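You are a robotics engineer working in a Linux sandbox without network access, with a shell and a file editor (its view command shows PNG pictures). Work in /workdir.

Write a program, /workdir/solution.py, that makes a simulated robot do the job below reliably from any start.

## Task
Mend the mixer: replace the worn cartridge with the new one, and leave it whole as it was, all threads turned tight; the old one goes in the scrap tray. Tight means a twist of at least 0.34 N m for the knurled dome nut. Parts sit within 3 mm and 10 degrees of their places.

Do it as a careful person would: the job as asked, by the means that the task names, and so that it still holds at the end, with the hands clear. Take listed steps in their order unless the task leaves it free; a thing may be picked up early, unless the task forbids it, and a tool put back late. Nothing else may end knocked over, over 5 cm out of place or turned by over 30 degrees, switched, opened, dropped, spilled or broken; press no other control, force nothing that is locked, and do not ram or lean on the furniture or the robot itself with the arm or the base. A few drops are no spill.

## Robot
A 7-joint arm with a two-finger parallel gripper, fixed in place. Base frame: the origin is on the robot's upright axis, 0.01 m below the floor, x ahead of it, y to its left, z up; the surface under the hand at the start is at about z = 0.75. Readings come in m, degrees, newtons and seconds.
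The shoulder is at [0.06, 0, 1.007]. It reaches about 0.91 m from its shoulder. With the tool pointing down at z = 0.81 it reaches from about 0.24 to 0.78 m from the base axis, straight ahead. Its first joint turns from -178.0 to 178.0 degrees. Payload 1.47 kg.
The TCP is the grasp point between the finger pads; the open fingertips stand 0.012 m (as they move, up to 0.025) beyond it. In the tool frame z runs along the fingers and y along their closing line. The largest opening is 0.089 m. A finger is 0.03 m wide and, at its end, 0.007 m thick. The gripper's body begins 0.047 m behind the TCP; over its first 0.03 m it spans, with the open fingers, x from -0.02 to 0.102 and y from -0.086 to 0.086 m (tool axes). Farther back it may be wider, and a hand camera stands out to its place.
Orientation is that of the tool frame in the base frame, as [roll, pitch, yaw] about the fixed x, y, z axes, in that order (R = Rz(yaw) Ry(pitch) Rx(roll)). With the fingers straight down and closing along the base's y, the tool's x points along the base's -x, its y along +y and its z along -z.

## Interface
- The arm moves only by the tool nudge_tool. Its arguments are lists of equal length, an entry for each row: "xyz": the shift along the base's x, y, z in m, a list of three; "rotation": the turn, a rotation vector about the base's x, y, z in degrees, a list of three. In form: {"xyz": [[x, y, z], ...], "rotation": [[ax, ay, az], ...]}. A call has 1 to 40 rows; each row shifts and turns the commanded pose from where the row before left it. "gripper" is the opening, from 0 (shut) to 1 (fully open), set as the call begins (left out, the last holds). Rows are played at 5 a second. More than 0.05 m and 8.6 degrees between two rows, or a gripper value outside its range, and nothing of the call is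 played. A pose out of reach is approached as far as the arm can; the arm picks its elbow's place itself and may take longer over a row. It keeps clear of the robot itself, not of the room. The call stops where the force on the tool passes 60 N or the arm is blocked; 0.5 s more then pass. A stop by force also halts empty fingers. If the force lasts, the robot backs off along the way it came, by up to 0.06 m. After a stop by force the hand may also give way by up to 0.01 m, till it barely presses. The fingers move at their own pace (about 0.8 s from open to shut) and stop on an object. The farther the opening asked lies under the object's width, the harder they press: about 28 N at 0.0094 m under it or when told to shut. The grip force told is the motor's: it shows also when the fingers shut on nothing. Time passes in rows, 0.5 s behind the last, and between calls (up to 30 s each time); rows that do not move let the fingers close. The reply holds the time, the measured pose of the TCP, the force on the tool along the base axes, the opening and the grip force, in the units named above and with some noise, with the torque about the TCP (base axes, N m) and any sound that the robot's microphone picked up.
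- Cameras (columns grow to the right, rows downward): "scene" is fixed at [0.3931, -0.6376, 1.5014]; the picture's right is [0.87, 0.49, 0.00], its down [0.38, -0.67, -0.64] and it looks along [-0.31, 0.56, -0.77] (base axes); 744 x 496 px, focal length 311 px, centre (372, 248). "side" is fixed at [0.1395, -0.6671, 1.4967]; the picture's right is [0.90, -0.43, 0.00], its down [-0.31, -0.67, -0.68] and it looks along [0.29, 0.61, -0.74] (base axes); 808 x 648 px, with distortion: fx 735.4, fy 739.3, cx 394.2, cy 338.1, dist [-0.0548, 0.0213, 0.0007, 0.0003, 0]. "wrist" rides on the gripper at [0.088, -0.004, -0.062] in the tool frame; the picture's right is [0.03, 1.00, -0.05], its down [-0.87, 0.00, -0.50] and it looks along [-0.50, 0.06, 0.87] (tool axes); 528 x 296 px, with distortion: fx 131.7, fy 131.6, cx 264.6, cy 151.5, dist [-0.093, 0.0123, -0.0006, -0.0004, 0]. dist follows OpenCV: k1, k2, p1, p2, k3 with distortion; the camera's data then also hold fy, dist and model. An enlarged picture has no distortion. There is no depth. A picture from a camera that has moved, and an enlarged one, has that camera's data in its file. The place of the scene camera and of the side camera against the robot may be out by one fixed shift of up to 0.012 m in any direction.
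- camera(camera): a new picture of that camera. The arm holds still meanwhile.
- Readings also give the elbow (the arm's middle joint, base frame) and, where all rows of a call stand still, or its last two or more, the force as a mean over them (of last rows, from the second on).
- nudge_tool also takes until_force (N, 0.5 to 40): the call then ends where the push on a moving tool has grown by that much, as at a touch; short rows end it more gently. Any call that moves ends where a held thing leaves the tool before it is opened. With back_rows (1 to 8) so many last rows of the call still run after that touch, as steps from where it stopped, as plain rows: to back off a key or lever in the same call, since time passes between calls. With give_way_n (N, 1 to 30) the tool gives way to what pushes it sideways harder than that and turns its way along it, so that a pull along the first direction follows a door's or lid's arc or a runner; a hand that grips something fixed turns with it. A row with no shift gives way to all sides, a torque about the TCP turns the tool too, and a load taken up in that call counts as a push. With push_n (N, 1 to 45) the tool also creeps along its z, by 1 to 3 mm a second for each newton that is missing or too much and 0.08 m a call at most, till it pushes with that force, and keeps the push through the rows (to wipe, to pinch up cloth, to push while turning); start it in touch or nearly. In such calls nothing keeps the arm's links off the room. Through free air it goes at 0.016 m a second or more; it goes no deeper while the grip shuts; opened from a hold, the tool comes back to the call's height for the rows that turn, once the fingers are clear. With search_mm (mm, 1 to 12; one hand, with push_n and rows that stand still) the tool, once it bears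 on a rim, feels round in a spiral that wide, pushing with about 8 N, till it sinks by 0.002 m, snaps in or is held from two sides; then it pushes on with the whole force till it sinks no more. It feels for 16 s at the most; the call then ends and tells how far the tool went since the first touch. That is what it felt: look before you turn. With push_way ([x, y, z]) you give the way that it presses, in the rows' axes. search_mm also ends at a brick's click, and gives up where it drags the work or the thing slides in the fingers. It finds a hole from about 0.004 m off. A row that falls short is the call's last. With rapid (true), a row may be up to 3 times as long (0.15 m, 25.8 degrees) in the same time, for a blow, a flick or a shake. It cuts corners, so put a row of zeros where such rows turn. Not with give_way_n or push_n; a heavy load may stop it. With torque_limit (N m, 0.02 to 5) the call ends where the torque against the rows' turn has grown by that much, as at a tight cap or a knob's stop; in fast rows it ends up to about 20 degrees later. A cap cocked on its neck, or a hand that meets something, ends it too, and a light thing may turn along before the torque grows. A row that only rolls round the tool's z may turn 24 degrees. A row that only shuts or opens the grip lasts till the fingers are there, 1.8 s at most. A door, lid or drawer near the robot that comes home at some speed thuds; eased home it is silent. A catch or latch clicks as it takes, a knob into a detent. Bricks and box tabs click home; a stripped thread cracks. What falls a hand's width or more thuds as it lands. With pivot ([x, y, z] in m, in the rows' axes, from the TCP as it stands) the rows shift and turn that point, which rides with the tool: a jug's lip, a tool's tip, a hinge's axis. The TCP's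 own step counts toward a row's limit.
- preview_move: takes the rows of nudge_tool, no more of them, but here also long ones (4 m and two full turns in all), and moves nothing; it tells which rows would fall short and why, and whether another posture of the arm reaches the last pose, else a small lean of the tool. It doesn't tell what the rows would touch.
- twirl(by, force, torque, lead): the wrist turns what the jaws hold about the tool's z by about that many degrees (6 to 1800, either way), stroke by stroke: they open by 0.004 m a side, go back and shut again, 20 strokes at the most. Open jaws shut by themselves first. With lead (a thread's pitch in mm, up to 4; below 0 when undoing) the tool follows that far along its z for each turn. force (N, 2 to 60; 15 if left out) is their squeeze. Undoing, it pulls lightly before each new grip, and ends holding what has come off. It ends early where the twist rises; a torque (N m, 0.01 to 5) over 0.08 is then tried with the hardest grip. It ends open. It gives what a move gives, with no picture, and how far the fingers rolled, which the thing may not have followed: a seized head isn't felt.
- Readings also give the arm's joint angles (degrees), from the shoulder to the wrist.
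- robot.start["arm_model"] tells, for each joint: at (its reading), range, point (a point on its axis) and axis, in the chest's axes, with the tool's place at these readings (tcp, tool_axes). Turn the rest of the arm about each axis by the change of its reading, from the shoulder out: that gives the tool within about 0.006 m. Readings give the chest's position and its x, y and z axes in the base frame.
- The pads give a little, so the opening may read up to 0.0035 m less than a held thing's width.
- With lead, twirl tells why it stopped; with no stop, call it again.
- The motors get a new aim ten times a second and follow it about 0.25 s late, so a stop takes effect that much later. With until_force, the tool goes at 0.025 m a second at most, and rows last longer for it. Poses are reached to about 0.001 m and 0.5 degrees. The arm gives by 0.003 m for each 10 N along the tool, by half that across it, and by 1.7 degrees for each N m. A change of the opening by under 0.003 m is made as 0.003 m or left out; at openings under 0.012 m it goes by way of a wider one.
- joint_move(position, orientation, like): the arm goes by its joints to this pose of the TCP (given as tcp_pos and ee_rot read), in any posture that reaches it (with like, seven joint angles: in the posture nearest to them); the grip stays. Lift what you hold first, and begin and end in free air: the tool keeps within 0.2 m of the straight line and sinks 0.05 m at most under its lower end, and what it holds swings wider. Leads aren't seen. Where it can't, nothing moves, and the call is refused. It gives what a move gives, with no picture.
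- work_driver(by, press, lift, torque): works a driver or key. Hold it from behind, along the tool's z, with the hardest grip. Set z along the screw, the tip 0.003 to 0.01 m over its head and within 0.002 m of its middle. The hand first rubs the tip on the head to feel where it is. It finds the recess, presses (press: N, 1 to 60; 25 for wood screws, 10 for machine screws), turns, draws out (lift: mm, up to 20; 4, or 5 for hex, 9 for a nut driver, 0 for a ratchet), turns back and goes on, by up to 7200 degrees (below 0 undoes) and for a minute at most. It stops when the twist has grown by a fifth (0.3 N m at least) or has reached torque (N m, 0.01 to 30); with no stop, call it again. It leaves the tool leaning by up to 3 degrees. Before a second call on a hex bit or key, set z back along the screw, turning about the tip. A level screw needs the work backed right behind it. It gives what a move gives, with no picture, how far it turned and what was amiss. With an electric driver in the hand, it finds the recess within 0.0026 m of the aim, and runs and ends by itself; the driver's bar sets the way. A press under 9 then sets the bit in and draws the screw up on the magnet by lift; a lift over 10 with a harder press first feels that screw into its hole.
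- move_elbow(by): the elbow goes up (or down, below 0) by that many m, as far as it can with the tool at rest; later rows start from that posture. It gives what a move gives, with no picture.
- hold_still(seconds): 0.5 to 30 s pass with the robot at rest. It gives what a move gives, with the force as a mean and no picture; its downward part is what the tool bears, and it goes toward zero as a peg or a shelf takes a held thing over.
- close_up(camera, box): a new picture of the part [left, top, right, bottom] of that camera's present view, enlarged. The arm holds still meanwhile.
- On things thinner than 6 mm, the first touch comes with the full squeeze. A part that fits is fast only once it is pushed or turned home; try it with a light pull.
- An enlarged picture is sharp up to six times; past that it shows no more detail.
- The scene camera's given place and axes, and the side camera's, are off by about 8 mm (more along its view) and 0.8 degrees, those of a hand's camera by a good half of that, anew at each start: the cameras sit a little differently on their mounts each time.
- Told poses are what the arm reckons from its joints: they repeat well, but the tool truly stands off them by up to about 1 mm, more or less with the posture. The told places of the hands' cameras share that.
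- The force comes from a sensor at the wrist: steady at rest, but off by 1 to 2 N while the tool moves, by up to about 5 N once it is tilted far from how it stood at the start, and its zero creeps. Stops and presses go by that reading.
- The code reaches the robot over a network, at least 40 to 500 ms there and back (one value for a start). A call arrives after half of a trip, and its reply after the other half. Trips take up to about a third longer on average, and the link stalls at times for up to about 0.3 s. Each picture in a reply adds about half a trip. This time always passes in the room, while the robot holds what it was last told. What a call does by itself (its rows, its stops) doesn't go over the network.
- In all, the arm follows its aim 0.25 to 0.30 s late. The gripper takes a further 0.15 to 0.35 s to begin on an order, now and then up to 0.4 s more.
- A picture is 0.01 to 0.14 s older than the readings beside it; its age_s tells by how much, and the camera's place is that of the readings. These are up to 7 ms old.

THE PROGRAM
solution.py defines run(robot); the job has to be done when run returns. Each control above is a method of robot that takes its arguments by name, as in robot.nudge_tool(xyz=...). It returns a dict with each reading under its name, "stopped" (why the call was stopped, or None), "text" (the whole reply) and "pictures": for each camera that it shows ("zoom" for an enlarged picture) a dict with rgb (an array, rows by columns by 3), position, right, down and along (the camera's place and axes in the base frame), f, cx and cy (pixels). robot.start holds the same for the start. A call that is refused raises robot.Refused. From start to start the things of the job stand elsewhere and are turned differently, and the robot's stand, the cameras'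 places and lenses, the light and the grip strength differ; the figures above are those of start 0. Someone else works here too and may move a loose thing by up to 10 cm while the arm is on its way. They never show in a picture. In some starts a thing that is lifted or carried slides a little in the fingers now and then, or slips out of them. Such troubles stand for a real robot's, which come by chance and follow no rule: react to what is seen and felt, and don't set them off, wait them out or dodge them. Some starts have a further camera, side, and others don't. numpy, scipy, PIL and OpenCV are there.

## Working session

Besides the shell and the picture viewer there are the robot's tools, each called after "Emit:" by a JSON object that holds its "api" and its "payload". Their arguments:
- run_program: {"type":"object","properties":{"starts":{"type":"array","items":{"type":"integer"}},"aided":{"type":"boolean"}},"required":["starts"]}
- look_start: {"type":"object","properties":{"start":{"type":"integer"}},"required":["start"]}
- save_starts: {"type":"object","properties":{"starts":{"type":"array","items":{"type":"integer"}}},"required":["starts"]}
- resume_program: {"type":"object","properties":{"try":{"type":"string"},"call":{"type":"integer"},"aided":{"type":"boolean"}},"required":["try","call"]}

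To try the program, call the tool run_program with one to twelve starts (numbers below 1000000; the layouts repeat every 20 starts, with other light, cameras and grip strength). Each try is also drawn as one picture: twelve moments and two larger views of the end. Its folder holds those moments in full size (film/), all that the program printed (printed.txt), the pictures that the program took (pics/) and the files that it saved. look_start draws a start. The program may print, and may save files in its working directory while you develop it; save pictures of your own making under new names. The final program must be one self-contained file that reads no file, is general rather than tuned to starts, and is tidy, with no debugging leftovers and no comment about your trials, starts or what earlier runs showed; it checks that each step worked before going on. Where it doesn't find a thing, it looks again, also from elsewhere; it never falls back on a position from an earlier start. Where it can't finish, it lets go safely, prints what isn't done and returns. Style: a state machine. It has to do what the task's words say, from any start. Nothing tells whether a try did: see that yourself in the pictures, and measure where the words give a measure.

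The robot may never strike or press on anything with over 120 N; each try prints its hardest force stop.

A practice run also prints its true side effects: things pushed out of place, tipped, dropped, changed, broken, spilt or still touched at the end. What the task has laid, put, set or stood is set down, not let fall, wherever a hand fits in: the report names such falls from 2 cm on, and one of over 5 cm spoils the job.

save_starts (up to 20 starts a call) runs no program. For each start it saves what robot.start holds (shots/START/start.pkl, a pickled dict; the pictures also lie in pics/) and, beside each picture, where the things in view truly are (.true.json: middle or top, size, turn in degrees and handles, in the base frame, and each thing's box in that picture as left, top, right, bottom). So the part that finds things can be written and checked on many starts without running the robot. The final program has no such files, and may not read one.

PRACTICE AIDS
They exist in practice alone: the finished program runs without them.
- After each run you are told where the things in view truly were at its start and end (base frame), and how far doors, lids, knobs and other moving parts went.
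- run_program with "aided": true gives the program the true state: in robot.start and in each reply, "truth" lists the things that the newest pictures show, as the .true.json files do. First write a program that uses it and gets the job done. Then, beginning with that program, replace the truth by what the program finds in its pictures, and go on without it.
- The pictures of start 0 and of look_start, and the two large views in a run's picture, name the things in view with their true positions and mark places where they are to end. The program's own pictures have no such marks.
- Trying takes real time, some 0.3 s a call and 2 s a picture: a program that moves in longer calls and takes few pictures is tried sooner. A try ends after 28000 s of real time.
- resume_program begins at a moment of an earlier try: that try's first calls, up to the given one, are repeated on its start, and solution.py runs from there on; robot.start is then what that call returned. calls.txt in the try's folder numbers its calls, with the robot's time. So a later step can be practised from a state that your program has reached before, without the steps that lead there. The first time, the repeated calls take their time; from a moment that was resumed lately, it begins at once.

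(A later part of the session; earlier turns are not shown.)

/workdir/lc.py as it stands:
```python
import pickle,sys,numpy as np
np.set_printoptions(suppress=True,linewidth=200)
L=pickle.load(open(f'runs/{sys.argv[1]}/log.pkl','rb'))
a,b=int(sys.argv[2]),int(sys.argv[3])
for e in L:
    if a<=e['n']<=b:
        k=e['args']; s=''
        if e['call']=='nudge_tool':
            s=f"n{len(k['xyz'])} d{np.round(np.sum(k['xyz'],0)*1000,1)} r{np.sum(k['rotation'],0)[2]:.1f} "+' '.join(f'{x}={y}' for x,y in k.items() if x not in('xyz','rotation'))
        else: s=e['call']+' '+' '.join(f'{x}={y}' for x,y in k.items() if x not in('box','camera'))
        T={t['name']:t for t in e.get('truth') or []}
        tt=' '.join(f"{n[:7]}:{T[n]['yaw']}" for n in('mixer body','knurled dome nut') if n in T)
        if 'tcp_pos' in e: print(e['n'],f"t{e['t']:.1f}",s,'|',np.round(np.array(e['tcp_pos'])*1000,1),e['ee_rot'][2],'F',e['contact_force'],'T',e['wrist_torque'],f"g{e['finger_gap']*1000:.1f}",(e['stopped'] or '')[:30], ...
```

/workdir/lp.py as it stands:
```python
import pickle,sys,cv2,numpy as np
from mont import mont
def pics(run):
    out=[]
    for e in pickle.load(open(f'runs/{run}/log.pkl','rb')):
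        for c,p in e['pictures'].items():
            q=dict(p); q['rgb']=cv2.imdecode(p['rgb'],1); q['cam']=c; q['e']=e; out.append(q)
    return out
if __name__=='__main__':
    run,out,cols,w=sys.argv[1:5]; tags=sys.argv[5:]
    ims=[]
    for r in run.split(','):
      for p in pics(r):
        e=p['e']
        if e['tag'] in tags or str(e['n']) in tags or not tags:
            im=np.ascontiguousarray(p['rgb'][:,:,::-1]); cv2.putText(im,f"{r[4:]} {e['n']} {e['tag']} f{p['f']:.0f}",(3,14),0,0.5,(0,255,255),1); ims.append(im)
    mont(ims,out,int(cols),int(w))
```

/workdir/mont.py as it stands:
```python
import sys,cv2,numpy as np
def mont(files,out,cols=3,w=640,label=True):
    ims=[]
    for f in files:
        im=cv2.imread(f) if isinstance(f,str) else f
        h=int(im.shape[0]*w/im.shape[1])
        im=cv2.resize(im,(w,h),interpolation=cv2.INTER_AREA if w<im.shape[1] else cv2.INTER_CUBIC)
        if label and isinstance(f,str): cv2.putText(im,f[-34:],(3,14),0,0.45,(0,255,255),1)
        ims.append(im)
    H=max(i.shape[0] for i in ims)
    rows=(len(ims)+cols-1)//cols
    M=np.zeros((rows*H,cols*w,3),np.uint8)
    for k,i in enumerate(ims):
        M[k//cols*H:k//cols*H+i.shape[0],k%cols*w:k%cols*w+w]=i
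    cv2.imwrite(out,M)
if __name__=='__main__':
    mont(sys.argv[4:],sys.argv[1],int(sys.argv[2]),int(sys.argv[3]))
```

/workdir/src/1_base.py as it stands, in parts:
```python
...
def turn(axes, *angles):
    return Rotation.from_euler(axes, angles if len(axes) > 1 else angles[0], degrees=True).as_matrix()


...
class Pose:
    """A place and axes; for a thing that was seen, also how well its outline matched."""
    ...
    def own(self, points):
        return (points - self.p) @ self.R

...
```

```bash
cd /workdir && cat > t_f.py <<'E'
from lib2 import *
for s in sorted(int(x) for x in os.listdir('shots')):
    e=pickle.load(open(f'shots/{s}/start.pkl','rb')); p=e['pictures']['wrist']; H=Pose(np.array(e['tcp_pos']),turn('xyz',*e['ee_rot']))
    a=np.array(p['along'])@H.R; tilt=math.degrees(math.atan2(-a[0],a[2]))
    q=np.linspace(0,2,400); d=q*(1+p['dist'][0]*q*q+p['dist'][1]*q**4); top=math.degrees(math.atan(np.interp(p['cy']/p['f'],d,q)))
    print(s,p['rgb'].shape,round(p['f']),f'tilt {tilt:.0f} top edge {top-tilt:.0f}',H.own(np.array(p['position']))*1000,np.round(e['tcp_pos'],3))
E
python3 t_f.py
```

```text
0 (296, 528, 3) 132 tilt 30 top edge 23 [ 87.21  -4.99 -61.56] [ 0.39 -0.06  1.11]
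1 (296, 528, 3) 164 tilt 29 top edge 14 [ 91.9   2.2 -63.6] [ 0.32 -0.38  1.15]
2 (296, 528, 3) 176 tilt 34 top edge 6 [ 89.52  -6.75 -61.53] [0.36 0.05 1.13]
3 (296, 528, 3) 186 tilt 26 top edge 13 [ 91.6    1.8  -59.06] [ 0.36 -0.06  1.14]
4 (296, 528, 3) 149 tilt 34 top edge 15 [ 92.5   -1.59 -62.26] [0.38 0.17 1.04]
5 (296, 528, 3) 168 tilt 31 top edge 12 [ 90.4   4.8 -59.8] [ 0.39 -0.03  1.09]
6 (296, 528, 3) 180 tilt 34 top edge 7 [ 89.41  -4.94 -59.91] [0.39 0.06 1.07]
7 (296, 528, 3) 164 tilt 35 top edge 8 [ 86.01   3.05 -59.29] [0.08 0.4  1.13]
8 (296, 528, 3) 173 tilt 28 top edge 15 [ 86.6   1.7 -63.3] [0.41 0.21 1.06]
9 (296, 528, 3) 152 tilt 31 top edge 16 [ 85.19  -6.45 -58.6 ] [ 0.39 -0.02  1.11]
10 (296, 528, 3) 143 tilt 36 top edge 14 [ 90.71  -6.24 -58.95] [ 0.27 -0.36  1.14]
11 (296, 528, 3) 156 tilt 36 top edge 10 [ 87.    -5.55 -62.45] [0.38 0.1  1.1 ]
12 (296, 528, 3) 154 tilt 34 top edge 11 [ 88.38  -3.75 -62.86] [0.39 0.25 1.05]
13 (296, 528, 3) 156 tilt 29 top edge 16 [ 87.7   2.  -63. ] [0.07 0.41 1.07]
14 (296, 528, 3) 171 tilt 27 top edge 16 [ 91.91  -5.61 -60.23] [0.34 0.41 1.11]
15 (296, 528, 3) 165 tilt 27 top edge 19 [ 87.7   -5.71 -60.59] [0.34 0.13 1.07]
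16 (296, 528, 3) 132 tilt 32 top edge 19 [ 87.2  -2.1 -60. ] [0.17 0.32 1.15]
17 (296, 528, 3) 217 tilt 36 top edge -1 [ 84.    1.1 -60.9] [0.38 0.09 1.09]
18 (296, 528, 3) 153 tilt 35 top edge 12 [ 84.21   5.15 -63.  ] [0.37 0.27 1.09]
19 (296, 528, 3) 161 tilt 31 top edge 13 [ 87.3   -6.1  -59.75] [0.36 0.29 1.11]
20 (296, 528, 3) 183 tilt 36 top edge 6 [ 91.8    0.04 -59.6 ] [ 0.32 -0.37  1.08]
21 (296, 528, 3) 132 tilt 31 top edge 19 [ 93.5   1.4 -61.4] [ 0.29 -0.39  1.13]
22 (296, 528, 3) 146 tilt 34 top edge 15 [ 88.9   -0.44 -64.8 ] [0.42 0.06 1.05]
23 (296, 528, 3) 126 tilt 32 top edge 20 [ 87.5   4.2 -58.7] [ 0.41 -0.22  1.03]
24 (296, 528, 3) 169 tilt 32 top edge 12 [ 87.99  -5.55 -64.7 ] [ 0.45 -0.23  1.06]
25 (296, 528, 3) 174 tilt 28 top edge 15 [ 85.5   1.1 -58.7] [0.47 0.25 1.15]
26 (296, 528, 3) 189 tilt 35 top edge 6 [ 83.61  -0.21 -61.45] [0.36 0.01 1.09]
27 (296, 528, 3) 144 tilt 30 top edge 18 [ 84.5  -3.  -60.1] [0.33 0.42 1.12]
28 (296, 528, 3) 155 tilt 28 top edge 20 [ 91.2  -2.4 -59. ] [ 0.45 -0.12  1.04]
29 (296, 528, 3) 130 tilt 33 top edge 21 [ 91.9   1.8 -61. ] [ 0.38 -0.01  1.06]
30 (296, 528, 3) 139 tilt 27 top edge 22 [ 87.9  -1.4 -60.1] [ 0.41 -0.35  1.06]
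31 (296, 528, 3) 226 tilt 31 top edge 4 [ 92.4   4.6 -62.4] [0.4  0.08 1.08]
32 (296, 528, 3) 164 tilt 28 top edge 16 [ 91.2  -3.  -59. ] [0.34 0.31 1.12]
33 (296, 528, 3) 153 tilt 29 top edge 17 [ 89.    3.8 -64.8] [0.41 0.24 1.11]
34 (296, 528, 3) 120 tilt 34 top edge 21 [ 87.5   0.1 -61.8] [0.2  0.39 1.07]
35 (296, 528, 3) 169 tilt 29 top edge 15 [ 88.89  -5.56 -62.6 ] [0.19 0.35 1.08]
36 (296, 528, 3) 162 tilt 36 top edge 8 [ 81.71   3.66 -58.89] [0.39 0.23 1.11]
37 (296, 528, 3) 160 tilt 30 top edge 17 [ 89.9   -5.91 -62.59] [ 0.2  -0.31  1.12]
38 (296, 528, 3) 128 tilt 33 top edge 20 [ 88.78   3.18 -63.34] [0.34 0.32 1.12]
39 (296, 528, 3) 162 tilt 35 top edge 7 [ 87.71   0.09 -60.45] [0.36 0.39 1.12]
```

```bash
cd /workdir && for s in 12 15 11; do echo "== $s"; awk '/fit_lever/{f=1} f' runs/021_start$s/trace.txt | cut -c1-190 | head -75; done
```

```text
== 12
 379 fit_lever 
 379   find lever
 385       examine = True first 0.51 lever m0.49 at [591.9 290.5 735.6] h28.7 tilt0 ERR [1.  0.2 0.2] yaw1 truetilt0
 390       feel = False p[591.8 290.4 760.5] w0 lean0.2 F[ 0.  -0.2  0.3] T[ 0.05  0.02 -0.01] gap63.6
 390     approach = lever m0.56 d[0.1 0.8 0. ] p[591.8 290.4 760.5] w0 lean0.2 F[ 0.  -0.2  0.3] T[ 0.05  0.02 -0.01] gap63.6
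 392     pull = True p[593.1 291.1 766.6] w0 lean0.2 F[-0.3 -0.2 -0.9] T[ 0.07 -0.01 -0.01] gap40.7
 392   fit lever 0.007
 395       find_mixer = mixer m0.50 at [505.8 485.1 737. ] h39.0 tilt0 ERR [0.1 1.1 1.5] yaw-0 truetilt0
 397       feel = True p[505.9 485.6 880. ] w-9 lean0.1 F[-0.4 -0.1  1.7] T[-0.03  0.02  0.01] gap40.7
 398       check_hold = slide 0.6 lever m0.46 at [505.8 485.5 854.2] h38.8 tilt0 ERR [ 0.1  0.6 -0. ] yaw1 truetilt0
 398     = over seat 1.1 p[505.9 485.6 880. ] w-9 lean0.1 F[-0.4 -0.1  1.7] T[-0.03  0.02  0.01] gap40.7
 401     press = 12.0 True p[505.8 485.6 879.9] w-9 lean0.1 F[ 0.1  0.2 12. ] T[0.01 0.01 0.  ] gap40.7
 404     press = 0.0 True p[506.1 485.6 880.7] w-9 lean0.2 F[-0.6 -0.3  0.1] T[-0.04  0.03  0.  ] gap40.7
 405   push_home 0.1472
 410       feel = True p[506.3 485.8 906.5] w-9 lean0.2 F[-0.3 -0.3  1. ] T[-0.02  0.01  0.01] gap0.0
 414       press = 25 True p[506.1 485.7 906.1] w-9 lean0.0 F[ 0.7  0.8 24.2] T[ 0.02 -0.05  0.  ] gap0.0
 419       press = 1.0 True p[506.  485.2 906.5] w-8 lean0.3 F[0.1 0.1 0.4] T[-0.03  0.01  0.  ] gap0.0
 421       feel = True p[506.4 485.3 906.5] w-8 lean0.3 F[-0.4 -0.3  0.8] T[ 0.   -0.01  0.  ] gap0.0
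 427       press = 40 True p[506.  485.6 905.9] w-9 lean0.1 F[-0.8 -1.1 40. ] T[0.   0.03 0.  ] gap0.0
 434       press = 1.0 True p[505.8 485.1 906.5] w-9 lean0.5 F[-0.2 -0.   0.3] T[ 0.01 -0.06  0.  ] gap0.0
 436       feel = True p[506.3 485.6 906.2] w-9 lean0.2 F[ 0.1 -0.2  0.4] T[0.01 0.05 0.01] gap0.0
 442       !! press: stopped in row 8: the arm was blocked; the commanded pose is now the measured one gap 0.0 F [-2.  -3.8 50.6  0.   0.   0. ]
 442 recover 
 444 fit_lever 
 444   find lever
 452       examine = True first 0.63 lever m0.52 at [505.6 484.9 853.5] h37.7 tilt0 ERR [0.4 0.5 0.2] yaw1 truetilt0
 457       feel = False p[506.  484.8 878.8] w-10 lean0.1 F[-0.2  0.1  0.1] T[-0.02 -0.04  0.01] gap62.9
 457     approach = lever m0.50 d[0.3 0.6 0. ] p[506.  484.8 878.8] w-10 lean0.1 F[-0.2  0.1  0.1] T[-0.02 -0.04  0.01] gap62.9
 464     pull = True p[506.8 485.1 904.2] w-10 lean0.3 F[-0.4  0.1 -1.2] T[ 0.   -0.08  0.  ] gap40.7
 464   fit lever 0.007
 467       find_mixer = mixer m0.48 at [507.3 485.7 737. ] h38.0 tilt0 ERR [0.3 1.1 1.5] yaw0 truetilt0
 469       feel = True p[506.9 485.9 880.5] w-9 lean0.1 F[-0.1  0.   1.3] T[ 0.01 -0.01  0.  ] gap40.7
 470       check_hold = slide 1.6 lever m0.48 at [506.8 485.7 853.7] h38.3 tilt0 ERR [-0.2  0.9 -0.7] yaw0 truetilt0
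 470     = over seat 0.6 p[506.9 485.9 880.5] w-9 lean0.1 F[-0.1  0.   1.3] T[ 0.01 -0.01  0.  ] gap40.7
 473     press = 12.0 True p[507.  485.9 880.3] w-9 lean0.1 F[-0.4 -0.1 13. ] T[-0.03 -0.05  0.  ] gap40.7
 476     press = 0.0 True p[507.1 485.5 880.9] w-9 lean0.1 F[ 0.2  0.4 -0.2] T[ 0.   -0.01  0.  ] gap40.7
 477   push_home 0.1472
 482       feel = True p[507.3 486.2 906.3] w-9 lean0.1 F[-0.2 -0.   1.2] T[-0.02 -0.01  0.  ] gap0.0
 486       press = 25 True p[507.1 486.1 906. ] w-9 lean0.0 F[ 0.9  0.9 24.3] T[ 0.01 -0.03  0.  ] gap0.0
 490       press = 1.0 True p[507.1 484.9 906.5] w-9 lean0.3 F[0.1 0.2 0.4] T[-0.03 -0.02 -0.01] gap0.0
 492       feel = True p[507.4 485.5 906.6] w-9 lean0.1 F[0.  0.  0.8] T[-0.01  0.    0.  ] gap0.0
 498       press = 40 True p[507.3 485.9 906.1] w-9 lean0.2 F[ 0.  -0.1 40.1] T[-0.03  0.01  0.  ] gap0.0
 504       press = 1.0 True p[507.4 485.3 906.5] w-9 lean0.3 F[-0.  -0.2  0.5] T[ 0.01  0.   -0.01] gap0.0
 506       feel = True p[507.4 485.3 906.4] w-9 lean0.1 F[-0.2  0.   0.6] T[-0.01 -0.01  0.01] gap0.0
 512       !! press: stopped in row 8: the arm was blocked; the commanded pose is now the measured one gap 0.0 F [-1.6 -3.  50.4  0.1 -0.1  0. ]
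 512 recover 
 514 fit_lever 
 514   find lever
 522       examine = True first 0.63 lever m0.50 at [507.2 485.6 853.8] h37.6 tilt0 ERR [0.  1.2 0.4] yaw-0 truetilt0
 527       feel = False p[507.  485.4 879.1] w-10 lean0.0 F[ 0.  -0.2  0.1] T[0.01 0.04 0.  ] gap62.9
 527     approach = lever m0.50 d[0.3 0.2 0. ] p[507.  485.4 879.1] w-10 lean0.0 F[ 0.  -0.2  0.1] T[0.01 0.04 0.  ] gap62.9
 534     pull = True p[507.6 486.4 905.2] w-10 lean0.3 F[-0.3  0.  -0.9] T[ 0.01 -0.02 -0.01] gap40.7
 534   fit lever 0.007
 537       find_mixer = mixer m0.49 at [508.3 486.6 737. ] h35.0 tilt0 ERR [0.2 0.4 1.5] yaw0 truetilt0
 539       feel = True p[508.2 487.2 880.5] w-12 lean0.2 F[-0.1 -0.5  1.4] T[-0.01  0.06  0.  ] gap40.7
 540       check_hold = slide 0.7 lever m0.42 at [508.4 487.1 854.6] h34.9 tilt0 ERR [0.4 0.9 0.2] yaw-0 truetilt0
 540     = over seat 1.5 p[508.2 487.2 880.5] w-12 lean0.2 F[-0.1 -0.5  1.4] T[-0.01  0.06  0.  ] gap40.7
 543     press = 12.0 True p[507.7 486.6 880.6] w-12 lean0.2 F[ 0.5  0.7 12.6] T[-0.05 -0.01  0.  ] gap40.7
 546     press = 0.0 True p[507.7 486.6 881.3] w-12 lean0.1 F[0.  0.2 0.5] T[-0.04  0.02 -0.01] gap40.7
 547   push_home 0.1472
 552       feel = True p[508.1 486.8 906.3] w-12 lean0.1 F[-0.4 -0.2  0.9] T[ 0.01 -0.01  0.  ] gap0.0
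 556       press = 25 True p[508.  486.7 906. ] w-12 lean0.2 F[ 0.1  0.6 24.7] T[-0.03 -0.06  0.  ] gap0.0
 560       press = 1.0 True p[508.  486.3 906.6] w-12 lean0.3 F[-0.3  0.1  0.1] T[-0.02 -0.03  0.  ] gap0.0
 562       feel = True p[508.2 486.2 906.4] w-12 lean0.1 F[-0.3 -0.2  0.6] T[ 0.   -0.05  0.  ] gap0.0
 568       press = 40 True p[507.9 486.7 905.9] w-13 lean0.1 F[ 0.9  0.5 39.4] T[ 0.03 -0.09  0.  ] gap0.0
 574       press = 1.0 True p[507.6 486.1 906.5] w-12 lean0.2 F[0.1 0.1 1.1] T[-0.02 -0.02  0.  ] gap0.0
 576       feel = True p[507.7 486.4 906.7] w-12 lean0.2 F[ 0.  -0.2  0.6] T[-0.02  0.03  0.  ] gap0.0
 582       !! press: stopped in row 8: the arm was blocked; the commanded pose is now the measured one gap 0.0 F [-4.7 -6.  52.3  0.  -0.   0. ]
 582 recover 
 584 fit_lever 
 584   find lever
 592       examine = True first 0.60 lever m0.49 at [508.1 486.8 853.7] h34.7 tilt0 ERR [-0.1  0.7  0.3] yaw-0 truetilt0
 597       feel = False p[508.1 486.9 878.9] w-12 lean0.2 F[-0.1  0.1  0.1] T[-0.01  0.    0.01] gap62.9
 597     approach = lever m0.50 d[0.5 0.1 0. ] p[508.1 486.9 878.9] w-12 lean0.2 F[-0.1  0.1  0.1] T[-0.01  0.    0.01] gap62.9
 619     pull = True p[508.2 487.5 907. ] w-13 lean0.1 F[-0.2  0.1 -0.8] T[-0.01 -0.06  0.  ] gap40.7
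== 15
 376 fit_lever 
 376   find lever
 382       examine = True first 0.54 lever m0.54 at [629.6 232.4 741.8] h21.9 tilt0 ERR [ 0.  -0.5 -0.5] yaw-0 truetilt0
 387       feel = False p[629.5 232.9 767.6] w0 lean0.1 F[-0.3 -0.   0.3] T[ 0.03 -0.01  0.  ] gap63.3
 387     approach = lever m0.53 d[0.2 0.2 0. ] p[629.5 232.9 767.6] w0 lean0.1 F[-0.3 -0.   0.3] T[ 0.03 -0.01  0.  ] gap63.3
 389     pull = True p[631.  233.4 773.7] w0 lean0.1 F[-0.4 -0.1 -0.2] T[ 0.03 -0.03  0.  ] gap40.8
 389   fit lever 0.007
 392       find_mixer = mixer m0.50 at [494.6 372.3 742.8] h52.7 tilt0 ERR [-0.7 -0.   0.3] yaw-0 truetilt0
 394       feel = True p[494.9 372.5 886.6] w13 lean0.1 F[ 0.2 -0.2  1.1] T[-0.04 -0.02  0.  ] gap40.8
 395       check_hold = slide 1.3 lever m0.31 at [495.1 371.8 860.1] h53.2 tilt0 ERR [-0.  -0.7 -1.3] yaw-1 truetilt0
 395     = over seat 1.0 p[494.9 372.5 886.6] w13 lean0.1 F[ 0.2 -0.2  1.1] T[-0.04 -0.02  0.  ] gap40.8
 398     press = 12.0 True p[494.9 372.5 886.5] w13 lean0.2 F[ 0.6 -0.6 11.9] T[-0.07  0.02  0.  ] gap40.8
 402     press = 0.0 True p[494.9 372.4 888.4] w13 lean0.1 F[ 0.6  0.  -0.2] T[0.   0.07 0.  ] gap40.8
 403   push_home 0.1472
 408       feel = True p[494.5 372.7 912.4] w12 lean0.1 F[-0.  -0.1  0.9] T[0.01 0.01 0.  ] gap0.0
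 412       press = 25 True p[494.9 372.7 912.2] w12 lean0.0 F[-0.8 -0.1 25.1] T[-0.06  0.03 -0.01] gap0.0
 416       press = 1.0 True p[494.9 371.6 912.5] w12 lean0.2 F[0.2 0.2 0.4] T[-0.    0.04  0.  ] gap0.0
 418       feel = True p[494.5 372.7 912.6] w12 lean0.3 F[-0.3 -0.2  1.1] T[ 0.04 -0.04  0.01] gap0.0
 424       press = 40 True p[494.6 372.9 912.1] w13 lean0.1 F[-0.6  0.4 39.2] T[ 0.   -0.04  0.01] gap0.0
 431       press = 1.0 True p[494.4 371.8 912.5] w13 lean0.3 F[-0.4 -0.1  0.6] T[ 0.02 -0.08  0.01] gap0.0
 433       feel = True p[494.8 372.3 912.5] w13 lean0.1 F[-0.3 -0.1  0.5] T[-0.01 -0.01  0.  ] gap0.0
 440       !! press: stopped in row 4: the arm was blocked; the commanded pose is now the measured one gap 0.0 F [-0.3 -0.4 50.5 -0.2  0.2 -0. ]
 440 recover 
 442 fit_lever 
 442   find lever
 450       examine = True first 0.66 lever m0.53 at [494.8 372.1 859.8] h52.2 tilt0 ERR [-0.8 -0.1 -0.6] yaw0 truetilt0
 455       feel = False p[494.8 372.2 885.2] w11 lean0.2 F[-0.2 -0.1  0. ] T[-0.01 -0.01  0.  ] gap62.7
 455     approach = lever m0.48 d[0.2 0.7 0. ] p[494.8 372.2 885.2] w11 lean0.2 F[-0.2 -0.1  0. ] T[-0.01 -0.01  0.  ] gap62.7
 463     pull = True p[495.8 372.7 911.7] w11 lean0.4 F[-0.  -0.3 -0.5] T[ 0.03  0.   -0.01] gap40.8
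 463   fit lever 0.007
 466       find_mixer = mixer m0.51 at [495.6 372.5 742.8] h52.2 tilt0 ERR [0.1 0.3 0.3] yaw0 truetilt0
 468       feel = True p[495.8 372.3 886.4] w11 lean0.3 F[ 0.  -0.3  1.1] T[0.05 0.01 0.  ] gap40.8
 469       check_hold = slide 0.9 lever m0.43 at [495.8 372.2 860.3] h52.3 tilt0 ERR [-0.8  0.1 -1.1] yaw0 truetilt0
 469     = over seat 1.2 p[495.8 372.3 886.4] w11 lean0.3 F[ 0.  -0.3  1.1] T[0.05 0.01 0.  ] gap40.8
 472     press = 12.0 True p[495.9 372.5 886.2] w11 lean0.1 F[ 0.2 -0.7 12.3] T[ 0.09  0.   -0.01] gap40.8
 475     press = 0.0 True p[495.7 372.2 886.4] w11 lean0.2 F[0.5 0.4 0.5] T[0.02 0.01 0.  ] gap40.8
 476   push_home 0.1472
 481       feel = True p[495.5 372.2 912.5] w11 lean0.0 F[-0.1  0.   1. ] T[-0.03 -0.01  0.01] gap0.0
 485       press = 25 True p[495.5 372.2 912.3] w11 lean0.2 F[ 0.4  0.2 24.1] T[ 0.01 -0.04  0.  ] gap0.0
 490       press = 1.0 True p[494.9 371.6 912.5] w11 lean0.2 F[-0.  -0.2  0.5] T[ 0.02 -0.02  0.01] gap0.0
 492       feel = True p[495.6 372.1 912.4] w11 lean0.2 F[-0.2  0.4  0.5] T[-0.03 -0.03  0.  ] gap0.0
 498       press = 40 True p[495.9 372.3 912. ] w12 lean0.1 F[-1.  -1.3 39.5] T[-0.04  0.    0.  ] gap0.0
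 504       press = 1.0 True p[494.5 371.7 912.6] w12 lean0.1 F[0.2 0.2 0.8] T[-0.02 -0.02  0.01] gap0.0
 506       feel = True p[495.7 372.2 912.5] w12 lean0.1 F[-0.1  0.2  0.5] T[-0.01 -0.02  0.01] gap0.0
 513       !! press: stopped in row 4: the arm was blocked; the commanded pose is now the measured one gap 0.0 F [-0.4 -0.7 51.  -0.1  0.1  0. ]
 513 recover 
 515 fit_lever 
 515   find lever
 523       examine = True first 0.64 lever m0.53 at [495.8 372.5 859.7] h52.1 tilt0 ERR [-0.8 -0.7 -0.6] yaw0 truetilt0
 528       feel = False p[495.7 372.9 884.9] w12 lean0.2 F[-0.2 -0.1  0.1] T[ 0.03 -0.03  0.  ] gap62.7
 528     approach = lever m0.48 d[0.4 0.2 0. ] p[495.7 372.9 884.9] w12 lean0.2 F[-0.2 -0.1  0.1] T[ 0.03 -0.03  0.  ] gap62.7
 536     pull = True p[496.3 372.6 913.2] w12 lean0.4 F[-0.1  0.  -0.6] T[ 0.01 -0.02  0.  ] gap40.8
 536   fit lever 0.007
 539       find_mixer = mixer m0.49 at [496.2 374.2 742.8] h50.6 tilt0 ERR [-0.  -0.4  0.3] yaw-0 truetilt0
 541       feel = True p[496.1 374.5 898.6] w10 lean0.2 F[-0.2 -0.1  0.1] T[-0.04  0.01 -0.01] gap40.8
 542       check_hold = slide 0.9 lever m0.44 at [496.2 374.2 872.5] h50.5 tilt0 ERR [-0.1 -0.5 -1. ] yaw-0 truetilt0
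 545       feel = True p[497.2 376.3 901.9] w10 lean0.2 F[-0.  -0.1  0.8] T[-0.03 -0.01 -0.01] gap40.8
 546       check_hold = slide 0.8 lever m0.42 at [497.3 376.  875.9] h50.5 tilt0 ERR [-0.  -0.7 -0.7] yaw-0 truetilt0
 549       feel = True p[495.6 373.8 887.4] w10 lean0.3 F[ 2.7  2.2 -0.5] T[ 0.01 -0.08  0.  ] gap40.8
 550       check_hold = slide 1.6 lever m0.38 at [495.7 373.5 860.6] h50.5 tilt0 ERR [-0.6 -0.2 -2. ] yaw-0 truetilt0
 550     = over seat 1.5 p[495.6 373.8 887.4] w10 lean0.3 F[ 2.7  2.2 -0.5] T[ 0.01 -0.08  0.  ] gap40.8
 553     press = 12.0 True p[495.6 373.7 886.4] w10 lean0.0 F[ 3.8  3.4 10. ] T[0.06 0.   0.  ] gap40.8
 556     press = 0.0 True p[495.6 373.7 886.9] w10 lean0.1 F[ 3.3  2.5 -0.3] T[ 0.03 -0.07  0.  ] gap40.8
 557   push_home 0.1472
 562       feel = True p[494.6 373.5 912.6] w10 lean0.1 F[-0.3 -0.2  1. ] T[ 0.01 -0.03  0.  ] gap0.0
 566       press = 25 True p[494.7 373.5 912.4] w10 lean0.1 F[-1.3 -0.3 24.7] T[-0.05 -0.06  0.01] gap0.0
 570       press = 1.0 True p[494.6 372.8 912.6] w10 lean0.3 F[-0.6 -0.1  0.8] T[ 0.04 -0.04 -0.01] gap0.0
 572       feel = True p[494.3 373.5 912.5] w10 lean0.1 F[-0.1 -0.   0.7] T[-0.03  0.    0.  ] gap0.0
 578       press = 40 True p[494.4 373.7 912.1] w10 lean0.1 F[-0.7 -0.2 39.4] T[ 0.04 -0.05  0.01] gap0.0
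 584       press = 1.0 True p[494.4 372.5 912.5] w10 lean0.2 F[-0.1 -0.1  0.5] T[ 0.   -0.04  0.  ] gap0.0
 586       feel = True p[495.2 373.1 912.6] w10 lean0.1 F[0.1 0.2 0.9] T[-0.08  0.03  0.01] gap0.0
 593       !! press: stopped in row 5: the arm was blocked; the commanded pose is now the measured one gap 0.0 F [-0.3 -1.6 51.2 -0.1  0.   0. ]
 593 recover 
 595 fit_lever 
 595   find lever
== 11
 392 fit_lever 
 392   find lever
 398       examine = True first 0.56 lever m0.54 at [369.2 521.2 734.4] h59.2 tilt0 ERR [-1.2  1.7 -0.9] yaw0 truetilt0
 403       feel = False p[368.5 521.1 759.6] w0 lean0.3 F[-0.1 -0.1  0.2] T[-0.02  0.    0.  ] gap63.2
 403     approach = lever m0.59 d[ 0.2 -0.   0. ] p[368.5 521.1 759.6] w0 lean0.3 F[-0.1 -0.1  0.2] T[-0.02  0.    0.  ] gap63.2
 405     pull = True p[369.3 521.2 764.5] w0 lean0.3 F[-0.1 -0.1 -0.8] T[-0.01  0.   -0.02] gap40.8
 405   fit lever 0.007
 408       find_mixer = mixer m0.49 at [547.2 420.3 735.4] h68.8 tilt0 ERR [-0.3  1.5  0.1] yaw-0 truetilt0
 410       feel = True p[547.2 420.5 879.8] w29 lean0.1 F[ 0.1 -0.4  1.2] T[0.02 0.03 0.01] gap40.8
 411       check_hold = slide 0.7 lever m0.39 at [547.8 420.6 853.9] h68.9 tilt0 ERR [-0.6  1.9 -0.3] yaw-1 truetilt0
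 411     = over seat 1.8 p[547.2 420.5 879.8] w29 lean0.1 F[ 0.1 -0.4  1.2] T[0.02 0.03 0.01] gap40.8
 414     press = 12.0 True p[547.  420.1 879.6] w29 lean0.4 F[ 0.8 -0.1 12.8] T[0.01 0.02 0.  ] gap40.8
 417     press = 0.0 True p[546.9 420.3 880.3] w29 lean0.3 F[ 1.  -0.8  0.3] T[0.03 0.   0.  ] gap40.8
 418   push_home 0.1472
 423       feel = True p[546.3 420.7 906. ] w28 lean0.3 F[-0.   0.1  0.5] T[-0.01  0.05  0.  ] gap0.0
 427       press = 25 True p[546.6 420.3 904.4] w28 lean0.3 F[ 0.5  0.3 25.5] T[-0.13  0.05  0.02] gap0.0
 431       press = 1.0 True p[546.3 420.5 903.8] w28 lean0.2 F[ 0.1 -0.4  0.4] T[0.09 0.03 0.  ] gap0.0
 433       feel = True p[546.2 420.6 903.8] w28 lean0.2 F[-0.4 -0.3  1. ] T[ 0.02 -0.03  0.01] gap0.0
 433     = over -0.7 ['snap', 'pop']
 433 inspect 
 437     find_mixer = mixer m0.46 at [547.2 420.3 735.4] h68.8 tilt0 ERR [-0.4  1.5  0.1] yaw-0 truetilt0
```

```bash
cd /workdir && for s in 12 15; do echo "== $s"; awk '/fit_lever/{f=1} f' runs/021_start$s/trace.txt | cut -c1-170 | tail -n +76; done; python3 lc.py 021_start11 409 436 | cut -c1-200; python3 lc.py 021_start12 577 640 | grep -i "snap\|pop" | cut -c1-200;  grep -h "= over .*\[\('\|\]\)" runs/0{17,18,19,20,21}*/trace.txt | cut -c6- | sort | uniq -c | sort -k5 | head -70
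```

```text
== 12
 619   fit lever 0.007
 622       find_mixer = mixer m0.48 at [508.3 488.  737. ] h32.5 tilt0 ERR [0.5 1.  1.5] yaw0 truetilt0
 624       feel = True p[508.8 488.7 880.3] w-15 lean0.4 F[-0.3 -0.   1.4] T[-0.05 -0.03  0.  ] gap40.7
 625       check_hold = slide 0.7 lever m0.40 at [508.7 488.5 854.4] h32.4 tilt0 ERR [-0.1  1.5  0.2] yaw0 truetilt0
 625     = over seat 1.3 p[508.8 488.7 880.3] w-15 lean0.4 F[-0.3 -0.   1.4] T[-0.05 -0.03  0.  ] gap40.7
 628     press = 12.0 True p[508.6 488.5 880.1] w-15 lean0.3 F[ 0.3  0.4 12.3] T[-0.01 -0.02  0.  ] gap40.7
 631     press = 0.0 True p[508.7 488.3 881.9] w-15 lean0.3 F[-0.4 -0.   0. ] T[-0.02 -0.03  0.  ] gap40.7
 632   push_home 0.1472
 637       feel = True p[508.6 488.9 906.3] w-15 lean0.3 F[ 0.1 -0.1  0.4] T[-0.   -0.01  0.  ] gap0.0
 641       press = 25 True p[508.7 489.2 905.9] w-15 lean0.0 F[ 0.2  0.2 25.2] T[ 0.01 -0.01  0.  ] gap0.0
 645       press = 1.0 True p[508.6 488.1 906.5] w-15 lean0.5 F[-0.1 -0.2  0.6] T[ 0.01 -0.02  0.  ] gap0.0
 647       feel = True p[509.1 488.6 906.5] w-15 lean0.5 F[ 0.2 -0.2  0.6] T[-0.01  0.06  0.  ] gap0.0
 653       press = 40 True p[508.4 488.4 904.8] w-15 lean0.1 F[ 0.1 -0.3 38.6] T[ 0.11 -0.15  0.01] gap0.0
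 659       press = 1.0 True p[508.  487.9 905.2] w-15 lean0.5 F[0.4 0.3 0.9] T[-0.01  0.01  0.  ] gap0.0
 661       feel = True p[508.6 488.1 905.4] w-15 lean0.5 F[-0.3 -0.4  0.4] T[-0.01 -0.04  0.  ] gap0.0
 661     = over 0.0 ['snap']
 661 inspect 
 665     find_mixer = mixer m0.51 at [508.7 488.2 737. ] h32.3 tilt0 ERR [0.8 1.3 1.5] yaw0 truetilt0
== 15
 603       examine = True first 0.66 lever m0.54 at [495.7 374.1 859.6] h49.4 tilt0 ERR [-1.  -0.1 -0.8] yaw0 truetilt0
 608       feel = False p[496.3 373.7 883.8] w9 lean0.1 F[ 0.1  0.4 -0.1] T[-0.04  0.01  0.  ] gap62.7
 608     approach = lever m0.46 d[0.3 0.4 0. ] p[496.3 373.7 883.8] w9 lean0.1 F[ 0.1  0.4 -0.1] T[-0.04  0.01  0.  ] gap62.7
 619     pull = True p[496.4 374.3 910.9] w9 lean0.4 F[ 0.2  0.2 -0.8] T[-0.01  0.02  0.  ] gap40.8
 619   fit lever 0.007
 622       find_mixer = mixer m0.51 at [496.6 375.  742.8] h50.0 tilt0 ERR [ 0.1 -0.4  0.3] yaw-0 truetilt0
 624       feel = True p[497.1 375.  897.9] w9 lean0.2 F[0.  0.  0.4] T[0.   0.01 0.  ] gap40.8
 625       check_hold = slide -0.2 lever m0.33 at [496.7 375.2 872.9] h49.9 tilt0 ERR [-0.8 -0.2 -1.5] yaw-0 truetilt0
 628       feel = True p[497.5 375.6 898.7] w9 lean0.1 F[-0.5 -0.7  0.5] T[0.   0.03 0.01] gap40.8
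 629       check_hold = slide 0.0 lever m0.43 at [497.1 375.7 873.5] h49.9 tilt0 ERR [-0.4  0.4 -1.9] yaw-0 truetilt0
 632       feel = True p[496.3 374.4 898.1] w9 lean0.2 F[0.9 0.6 0.6] T[ 0.03  0.02 -0.01] gap40.8
 633       check_hold = slide -0.4 lever m0.46 at [495.9 374.6 873.3] h49.9 tilt0 ERR [-0.6  0.2 -1.1] yaw-0 truetilt0
 636       feel = True p[496.4 375.7 897.9] w9 lean0.1 F[-0.1 -0.8  0.2] T[-0.01  0.    0.  ] gap40.8
 637       check_hold = slide 0.2 lever m0.40 at [496.  375.8 872.5] h49.9 tilt0 ERR [-0.5 -0.5 -1.8] yaw-0 truetilt0
 640       feel = True p[496.7 374.5 886.4] w9 lean0.2 F[-0.3  2.8 -0.5] T[ 0.07 -0.02 -0.01] gap40.8
 641       check_hold = slide 0.1 lever m0.38 at [496.3 374.7 861.1] h50.0 tilt0 ERR [-1.2  0.2 -1.3] yaw0 truetilt0
 641     = over seat 2.0 p[496.7 374.5 886.4] w9 lean0.2 F[-0.3  2.8 -0.5] T[ 0.07 -0.02 -0.01] gap40.8
 644     press = 12.0 True p[496.9 374.6 885.5] w10 lean0.3 F[-2.7  2.3 12.3] T[ 0.05 -0.04 -0.01] gap40.8
 647     press = 0.0 True p[496.8 374.4 885.6] w9 lean0.4 F[-2.5  2.9  1.1] T[ 0.01  0.01 -0.02] gap40.8
 648   push_home 0.1472
 653       feel = True p[497.9 373.5 912.5] w9 lean0.2 F[ 0.  -0.5  0.7] T[0.06 0.01 0.  ] gap0.0
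 657       press = 25 True p[498.  373.6 912.2] w9 lean0.2 F[ 0.2 -0.2 25. ] T[0.02 0.03 0.  ] gap0.0
 661       press = 1.0 True p[498.3 372.9 912.4] w10 lean0.2 F[-0.9 -0.3  2.3] T[0. 0. 0.] gap0.0
 663       feel = True p[497.9 372.4 912.5] w10 lean0.2 F[-0.2 -0.1  0.5] T[-0.01 -0.04  0.  ] gap0.0
 669       press = 40 True p[498.2 372.6 911.3] w9 lean0.2 F[-0.7 -1.3 38.9] T[-0.03 -0.01  0.  ] gap0.0
 676       press = 1.0 True p[498.  372.6 911.4] w10 lean0.1 F[0.1 0.1 0.1] T[ 0.   -0.01  0.  ] gap0.0
 678       feel = True p[498.2 372.9 911.2] w9 lean0.1 F[-0.3 -0.2  0.9] T[-0.03 -0.02  0.  ] gap0.0
 678     = over -0.2 ['snap']
 678 inspect 
 682     find_mixer = mixer m0.53 at [496.7 375.1 742.8] h49.9 tilt0 ERR [ 0.3 -0.3  0.3] yaw-0 truetilt0
409 t922.5 n3 d[-0.7 -0.4  0. ] r0.1  | [546.6 419.9 934.7] 69.6 F [-0.3, 0.2, -0.8] T [-0.03, -0.04, 0.02] g40.8   mixer b:-21.0 knurled:-41.0
410 t928.4 n27 d[  0.    0.2 -60.1] r0.0 until_force=4.0 | [547.2 420.5 879.8] 69.5 F [-0.1, -0.2, 0.4] T [-0.01, -0.01, 0.03] g40.8 stopped in row 25: the force o  mixer b:-21.0 knurled:-41.0
412 t931.4 n7 d[-1.  -0.9 -7.4] r0.0  | [547.  420.2 879.7] 69.5 F [0.1, 0.0, 8.6] T [-0.05, -0.01, 0.02] g40.8   mixer b:-21.0 knurled:-41.0
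413 t933.4 n5 d[-1.  -0.9 -2.3] r0.0  | [547.  420.1 879.6] 70.0 F [1.2, 0.6, 10.6] T [-0.03, -0.02, 0.03] g40.8   mixer b:-21.0 knurled:-41.0
414 t935.1 n4 d[-0.2 -0.2 -0.6] r0.0  | [547.  420.1 879.6] 70.0 F [0.7, 0.2, 12.1] T [-0.02, -0.02, 0.02] g40.8   mixer b:-21.0 knurled:-41.0
415 t937.5 n7 d[0.6 0.5 7.4] r0.0  | [547.  420.  879.7] 70.0 F [2.5, 2.0, 2.9] T [0.06, -0.12, 0.02] g40.8   mixer b:-21.0 knurled:-41.0
416 t939.5 n5 d[1.2 1.2 3.5] r-0.0  | [546.8 420.3 880.3] 70.0 F [1.8, -0.7, -0.9] T [-0.02, -0.05, 0.02] g40.8   mixer b:-21.0 knurled:-41.0
417 t941.2 n4 d[0.4 0.3 0. ] r0.0  | [546.9 420.3 880.3] 70.0 F [0.6, -0.5, -0.4] T [0.0, -0.04, 0.02] g40.8   mixer b:-21.0 knurled:-41.0
418 t943.2 n3 d[0. 0. 0.] r0.0 gripper=0.7127685345019552 | [546.3 420.5 880. ] 70.0 F [0.0, 0.1, -0.2] T [-0.01, 0.0, 0.01] g63.7   mixer b:-21.0 knurled:-41.0
419 t945.1 n5 d[ 0.  -0.2 30. ] r0.0  | [546.2 420.3 910.1] 70.0 F [-0.1, 0.1, -0.1] T [-0.02, -0.02, 0.01] g63.7   mixer b:-21.0 knurled:-41.0
420 t946.7 n3 d[ 0.1  0.  25. ] r0.0  | [546.5 420.3 935.4] 70.0 F [-0.3, 0.2, -0.2] T [-0.04, -0.02, 0.01] g63.7   mixer b:-21.0 knurled:-41.0
421 t948.2 n3 d[-0.2  0.  -0.3] r-0.6  | [546.4 420.2 934.6] 69.3 F [-0.1, 0.2, -0.1] T [-0.04, -0.02, 0.02] g63.7   mixer b:-21.0 knurled:-41.0
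422 t950.8 n3 d[0. 0. 0.] r0.0 gripper=0.0 | [546.3 420.2 934.5] 69.3 F [-0.2, 0.3, 0.0] T [-0.05, -0.02, 0.02] g0.0   mixer b:-21.0 knurled:-41.0
423 t954.6 n18 d[  0.    0.1 -38. ] r0.0 until_force=3.0 | [546.3 420.7 906. ] 69.3 F [-0.2, 0.3, 0.5] T [-0.06, 0.03, 0.02] g0.0 stopped in row 15: the force o  mixer b:-21.0 knurled:-41.0
424 t956.9 n7 d[-0.8 -0.7 -7.5] r0.0  | [546.3 420.8 905.8] 69.2 F [-0.8, -0.9, 8.8] T [-0.1, 0.08, 0.02] g0.0   mixer b:-21.0 knurled:-41.0
425 t959.3 n7 d[-1.3 -1.3 -7.5] r0.0  | [546.3 420.7 905.7] 69.2 F [-2.2, -1.2, 18.1] T [-0.11, 0.06, 0.02] g0.0   mixer b:-21.0 knurled:-41.0
426 t961.6 n7 d[-1.5 -1.3 -6.5] r0.0  | [546.6 420.3 904.4] 69.2 F [-0.8, -0.1, 23.6] T [-0.18, 0.02, 0.02] g0.0  snap mixer b:-21.0 knurled:-41.0
427 t963.4 n4 d[-0.4 -0.5 -1.4] r0.0  | [546.6 420.3 904.4] 69.2 F [0.3, 0.6, 25.4] T [-0.18, 0.03, 0.04] g0.0   mixer b:-21.0 knurled:-41.0
428 t965.7 n7 d[0.4 0.5 7.5] r0.0  | [546.7 420.3 904.4] 69.2 F [2.3, 2.5, 15.6] T [0.01, -0.09, 0.03] g0.0   mixer b:-21.0 knurled:-41.0
429 t968.1 n7 d[1.6 1.5 7.5] r-0.0  | [546.6 420.3 904.4] 69.2 F [2.2, 2.9, 7.5] T [-0.02, -0.06, 0.02] g0.0   mixer b:-21.0 knurled:-41.0
430 t970.4 n7 d[1.3 1.1 6.1] r-0.0  | [545.1 419.6 903.8] 69.2 F [-0.3, 0.3, 0.8] T [0.0, -0.01, 0.02] g0.0  pop mixer b:-21.0 knurled:-41.0
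431 t972.2 n4 d[ 0.5  0.6 -0.1] r0.0  | [546.3 420.5 903.8] 69.2 F [0.1, -0.5, 0.4] T [0.04, 0.01, 0.02] g0.0   mixer b:-21.0 knurled:-41.0
432 t973.7 n3 d[0. 0. 5.] r0.0  | [546.1 420.  908.6] 69.2 F [-0.1, 0.2, 0.0] T [-0.02, 0.0, 0.01] g0.0   mixer b:-21.0 knurled:-41.0
433 t975.6 n7 d[  0.2   0.3 -12.1] r0.0 until_force=3.0 | [546.2 420.6 903.8] 69.2 F [-0.5, -0.2, 1.0] T [0.0, -0.03, 0.02] g0.0 stopped in row 5: the force on  mixer b:-21.0 knurled:-41.0
434 t977.5 n5 d[ 0.  0. 30.] r0.0  | [546.9 420.4 933.8] 69.2 F [-0.2, 0.0, 0.0] T [-0.01, -0.02, 0.01] g0.0   mixer b:-21.0 knurled:-41.0
435 t980.0 n3 d[0. 0. 0.] r0.0 gripper=1.0 | [546.9 420.4 933.7] 69.2 F [-0.1, 0.3, -0.1] T [-0.05, 0.0, 0.01] g88.8   mixer b:-21.0 knurled:-41.0
436 t981.6 n3 d[ 0.3 -0.1  1.4] r0.0  | [546.7 420.2 934.7] 69.2 F [-0.2, 0.3, 0.0] T [-0.05, -0.02, 0.01] g88.8   mixer b:-21.0 knurled:-41.0
581 t1154.6 n8 d[-1.4 -1.5 -7.9] r0.0  | [507.5 486.3 904.9] 34.9 F [-2.9, -4.0, 42.8] T [0.04, -0.02, 0.04] g0.0  snap mixer b:-55.0 knurled:32.0
615 t1226.5 n8 d[0. 0. 0.] r0.0  | [509.1 488.5 886.2] 34.7 F [1.6, 2.1, -1.2] T [0.06, -0.06, -0.01] g40.7  pop mixer b:-58.0 knurled:29.0
      1     = over -0.1 ['pop', 'snap', 'pop', 'thud']
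      1     = over -0.2 ['pop']
      1     = over -0.3 ['pop']
      1     = over 0.0 ['pop']
      2     = over -0.1 ['pop']
      3     = over -0.0 ['pop']
      3     = over 0.1 ['pop']
      3     = over 0.2 ['pop']
      4     = over 0.3 ['pop']
      1     = over -0.7 ['snap', 'pop']
      1     = over -0.0 ['snap']
      1     = over -0.3 ['snap']
      1     = over 0.2 ['snap']
      2     = over -0.1 ['snap']
      2     = over -0.2 ['snap']
      3     = over 0.1 ['snap']
      3     = over 0.3 ['snap']
      4     = over 0.0 ['snap']grep: runs/017*/trace.txt: No such file or directory
grep: runs/019*/trace.txt: No such file or directory
```

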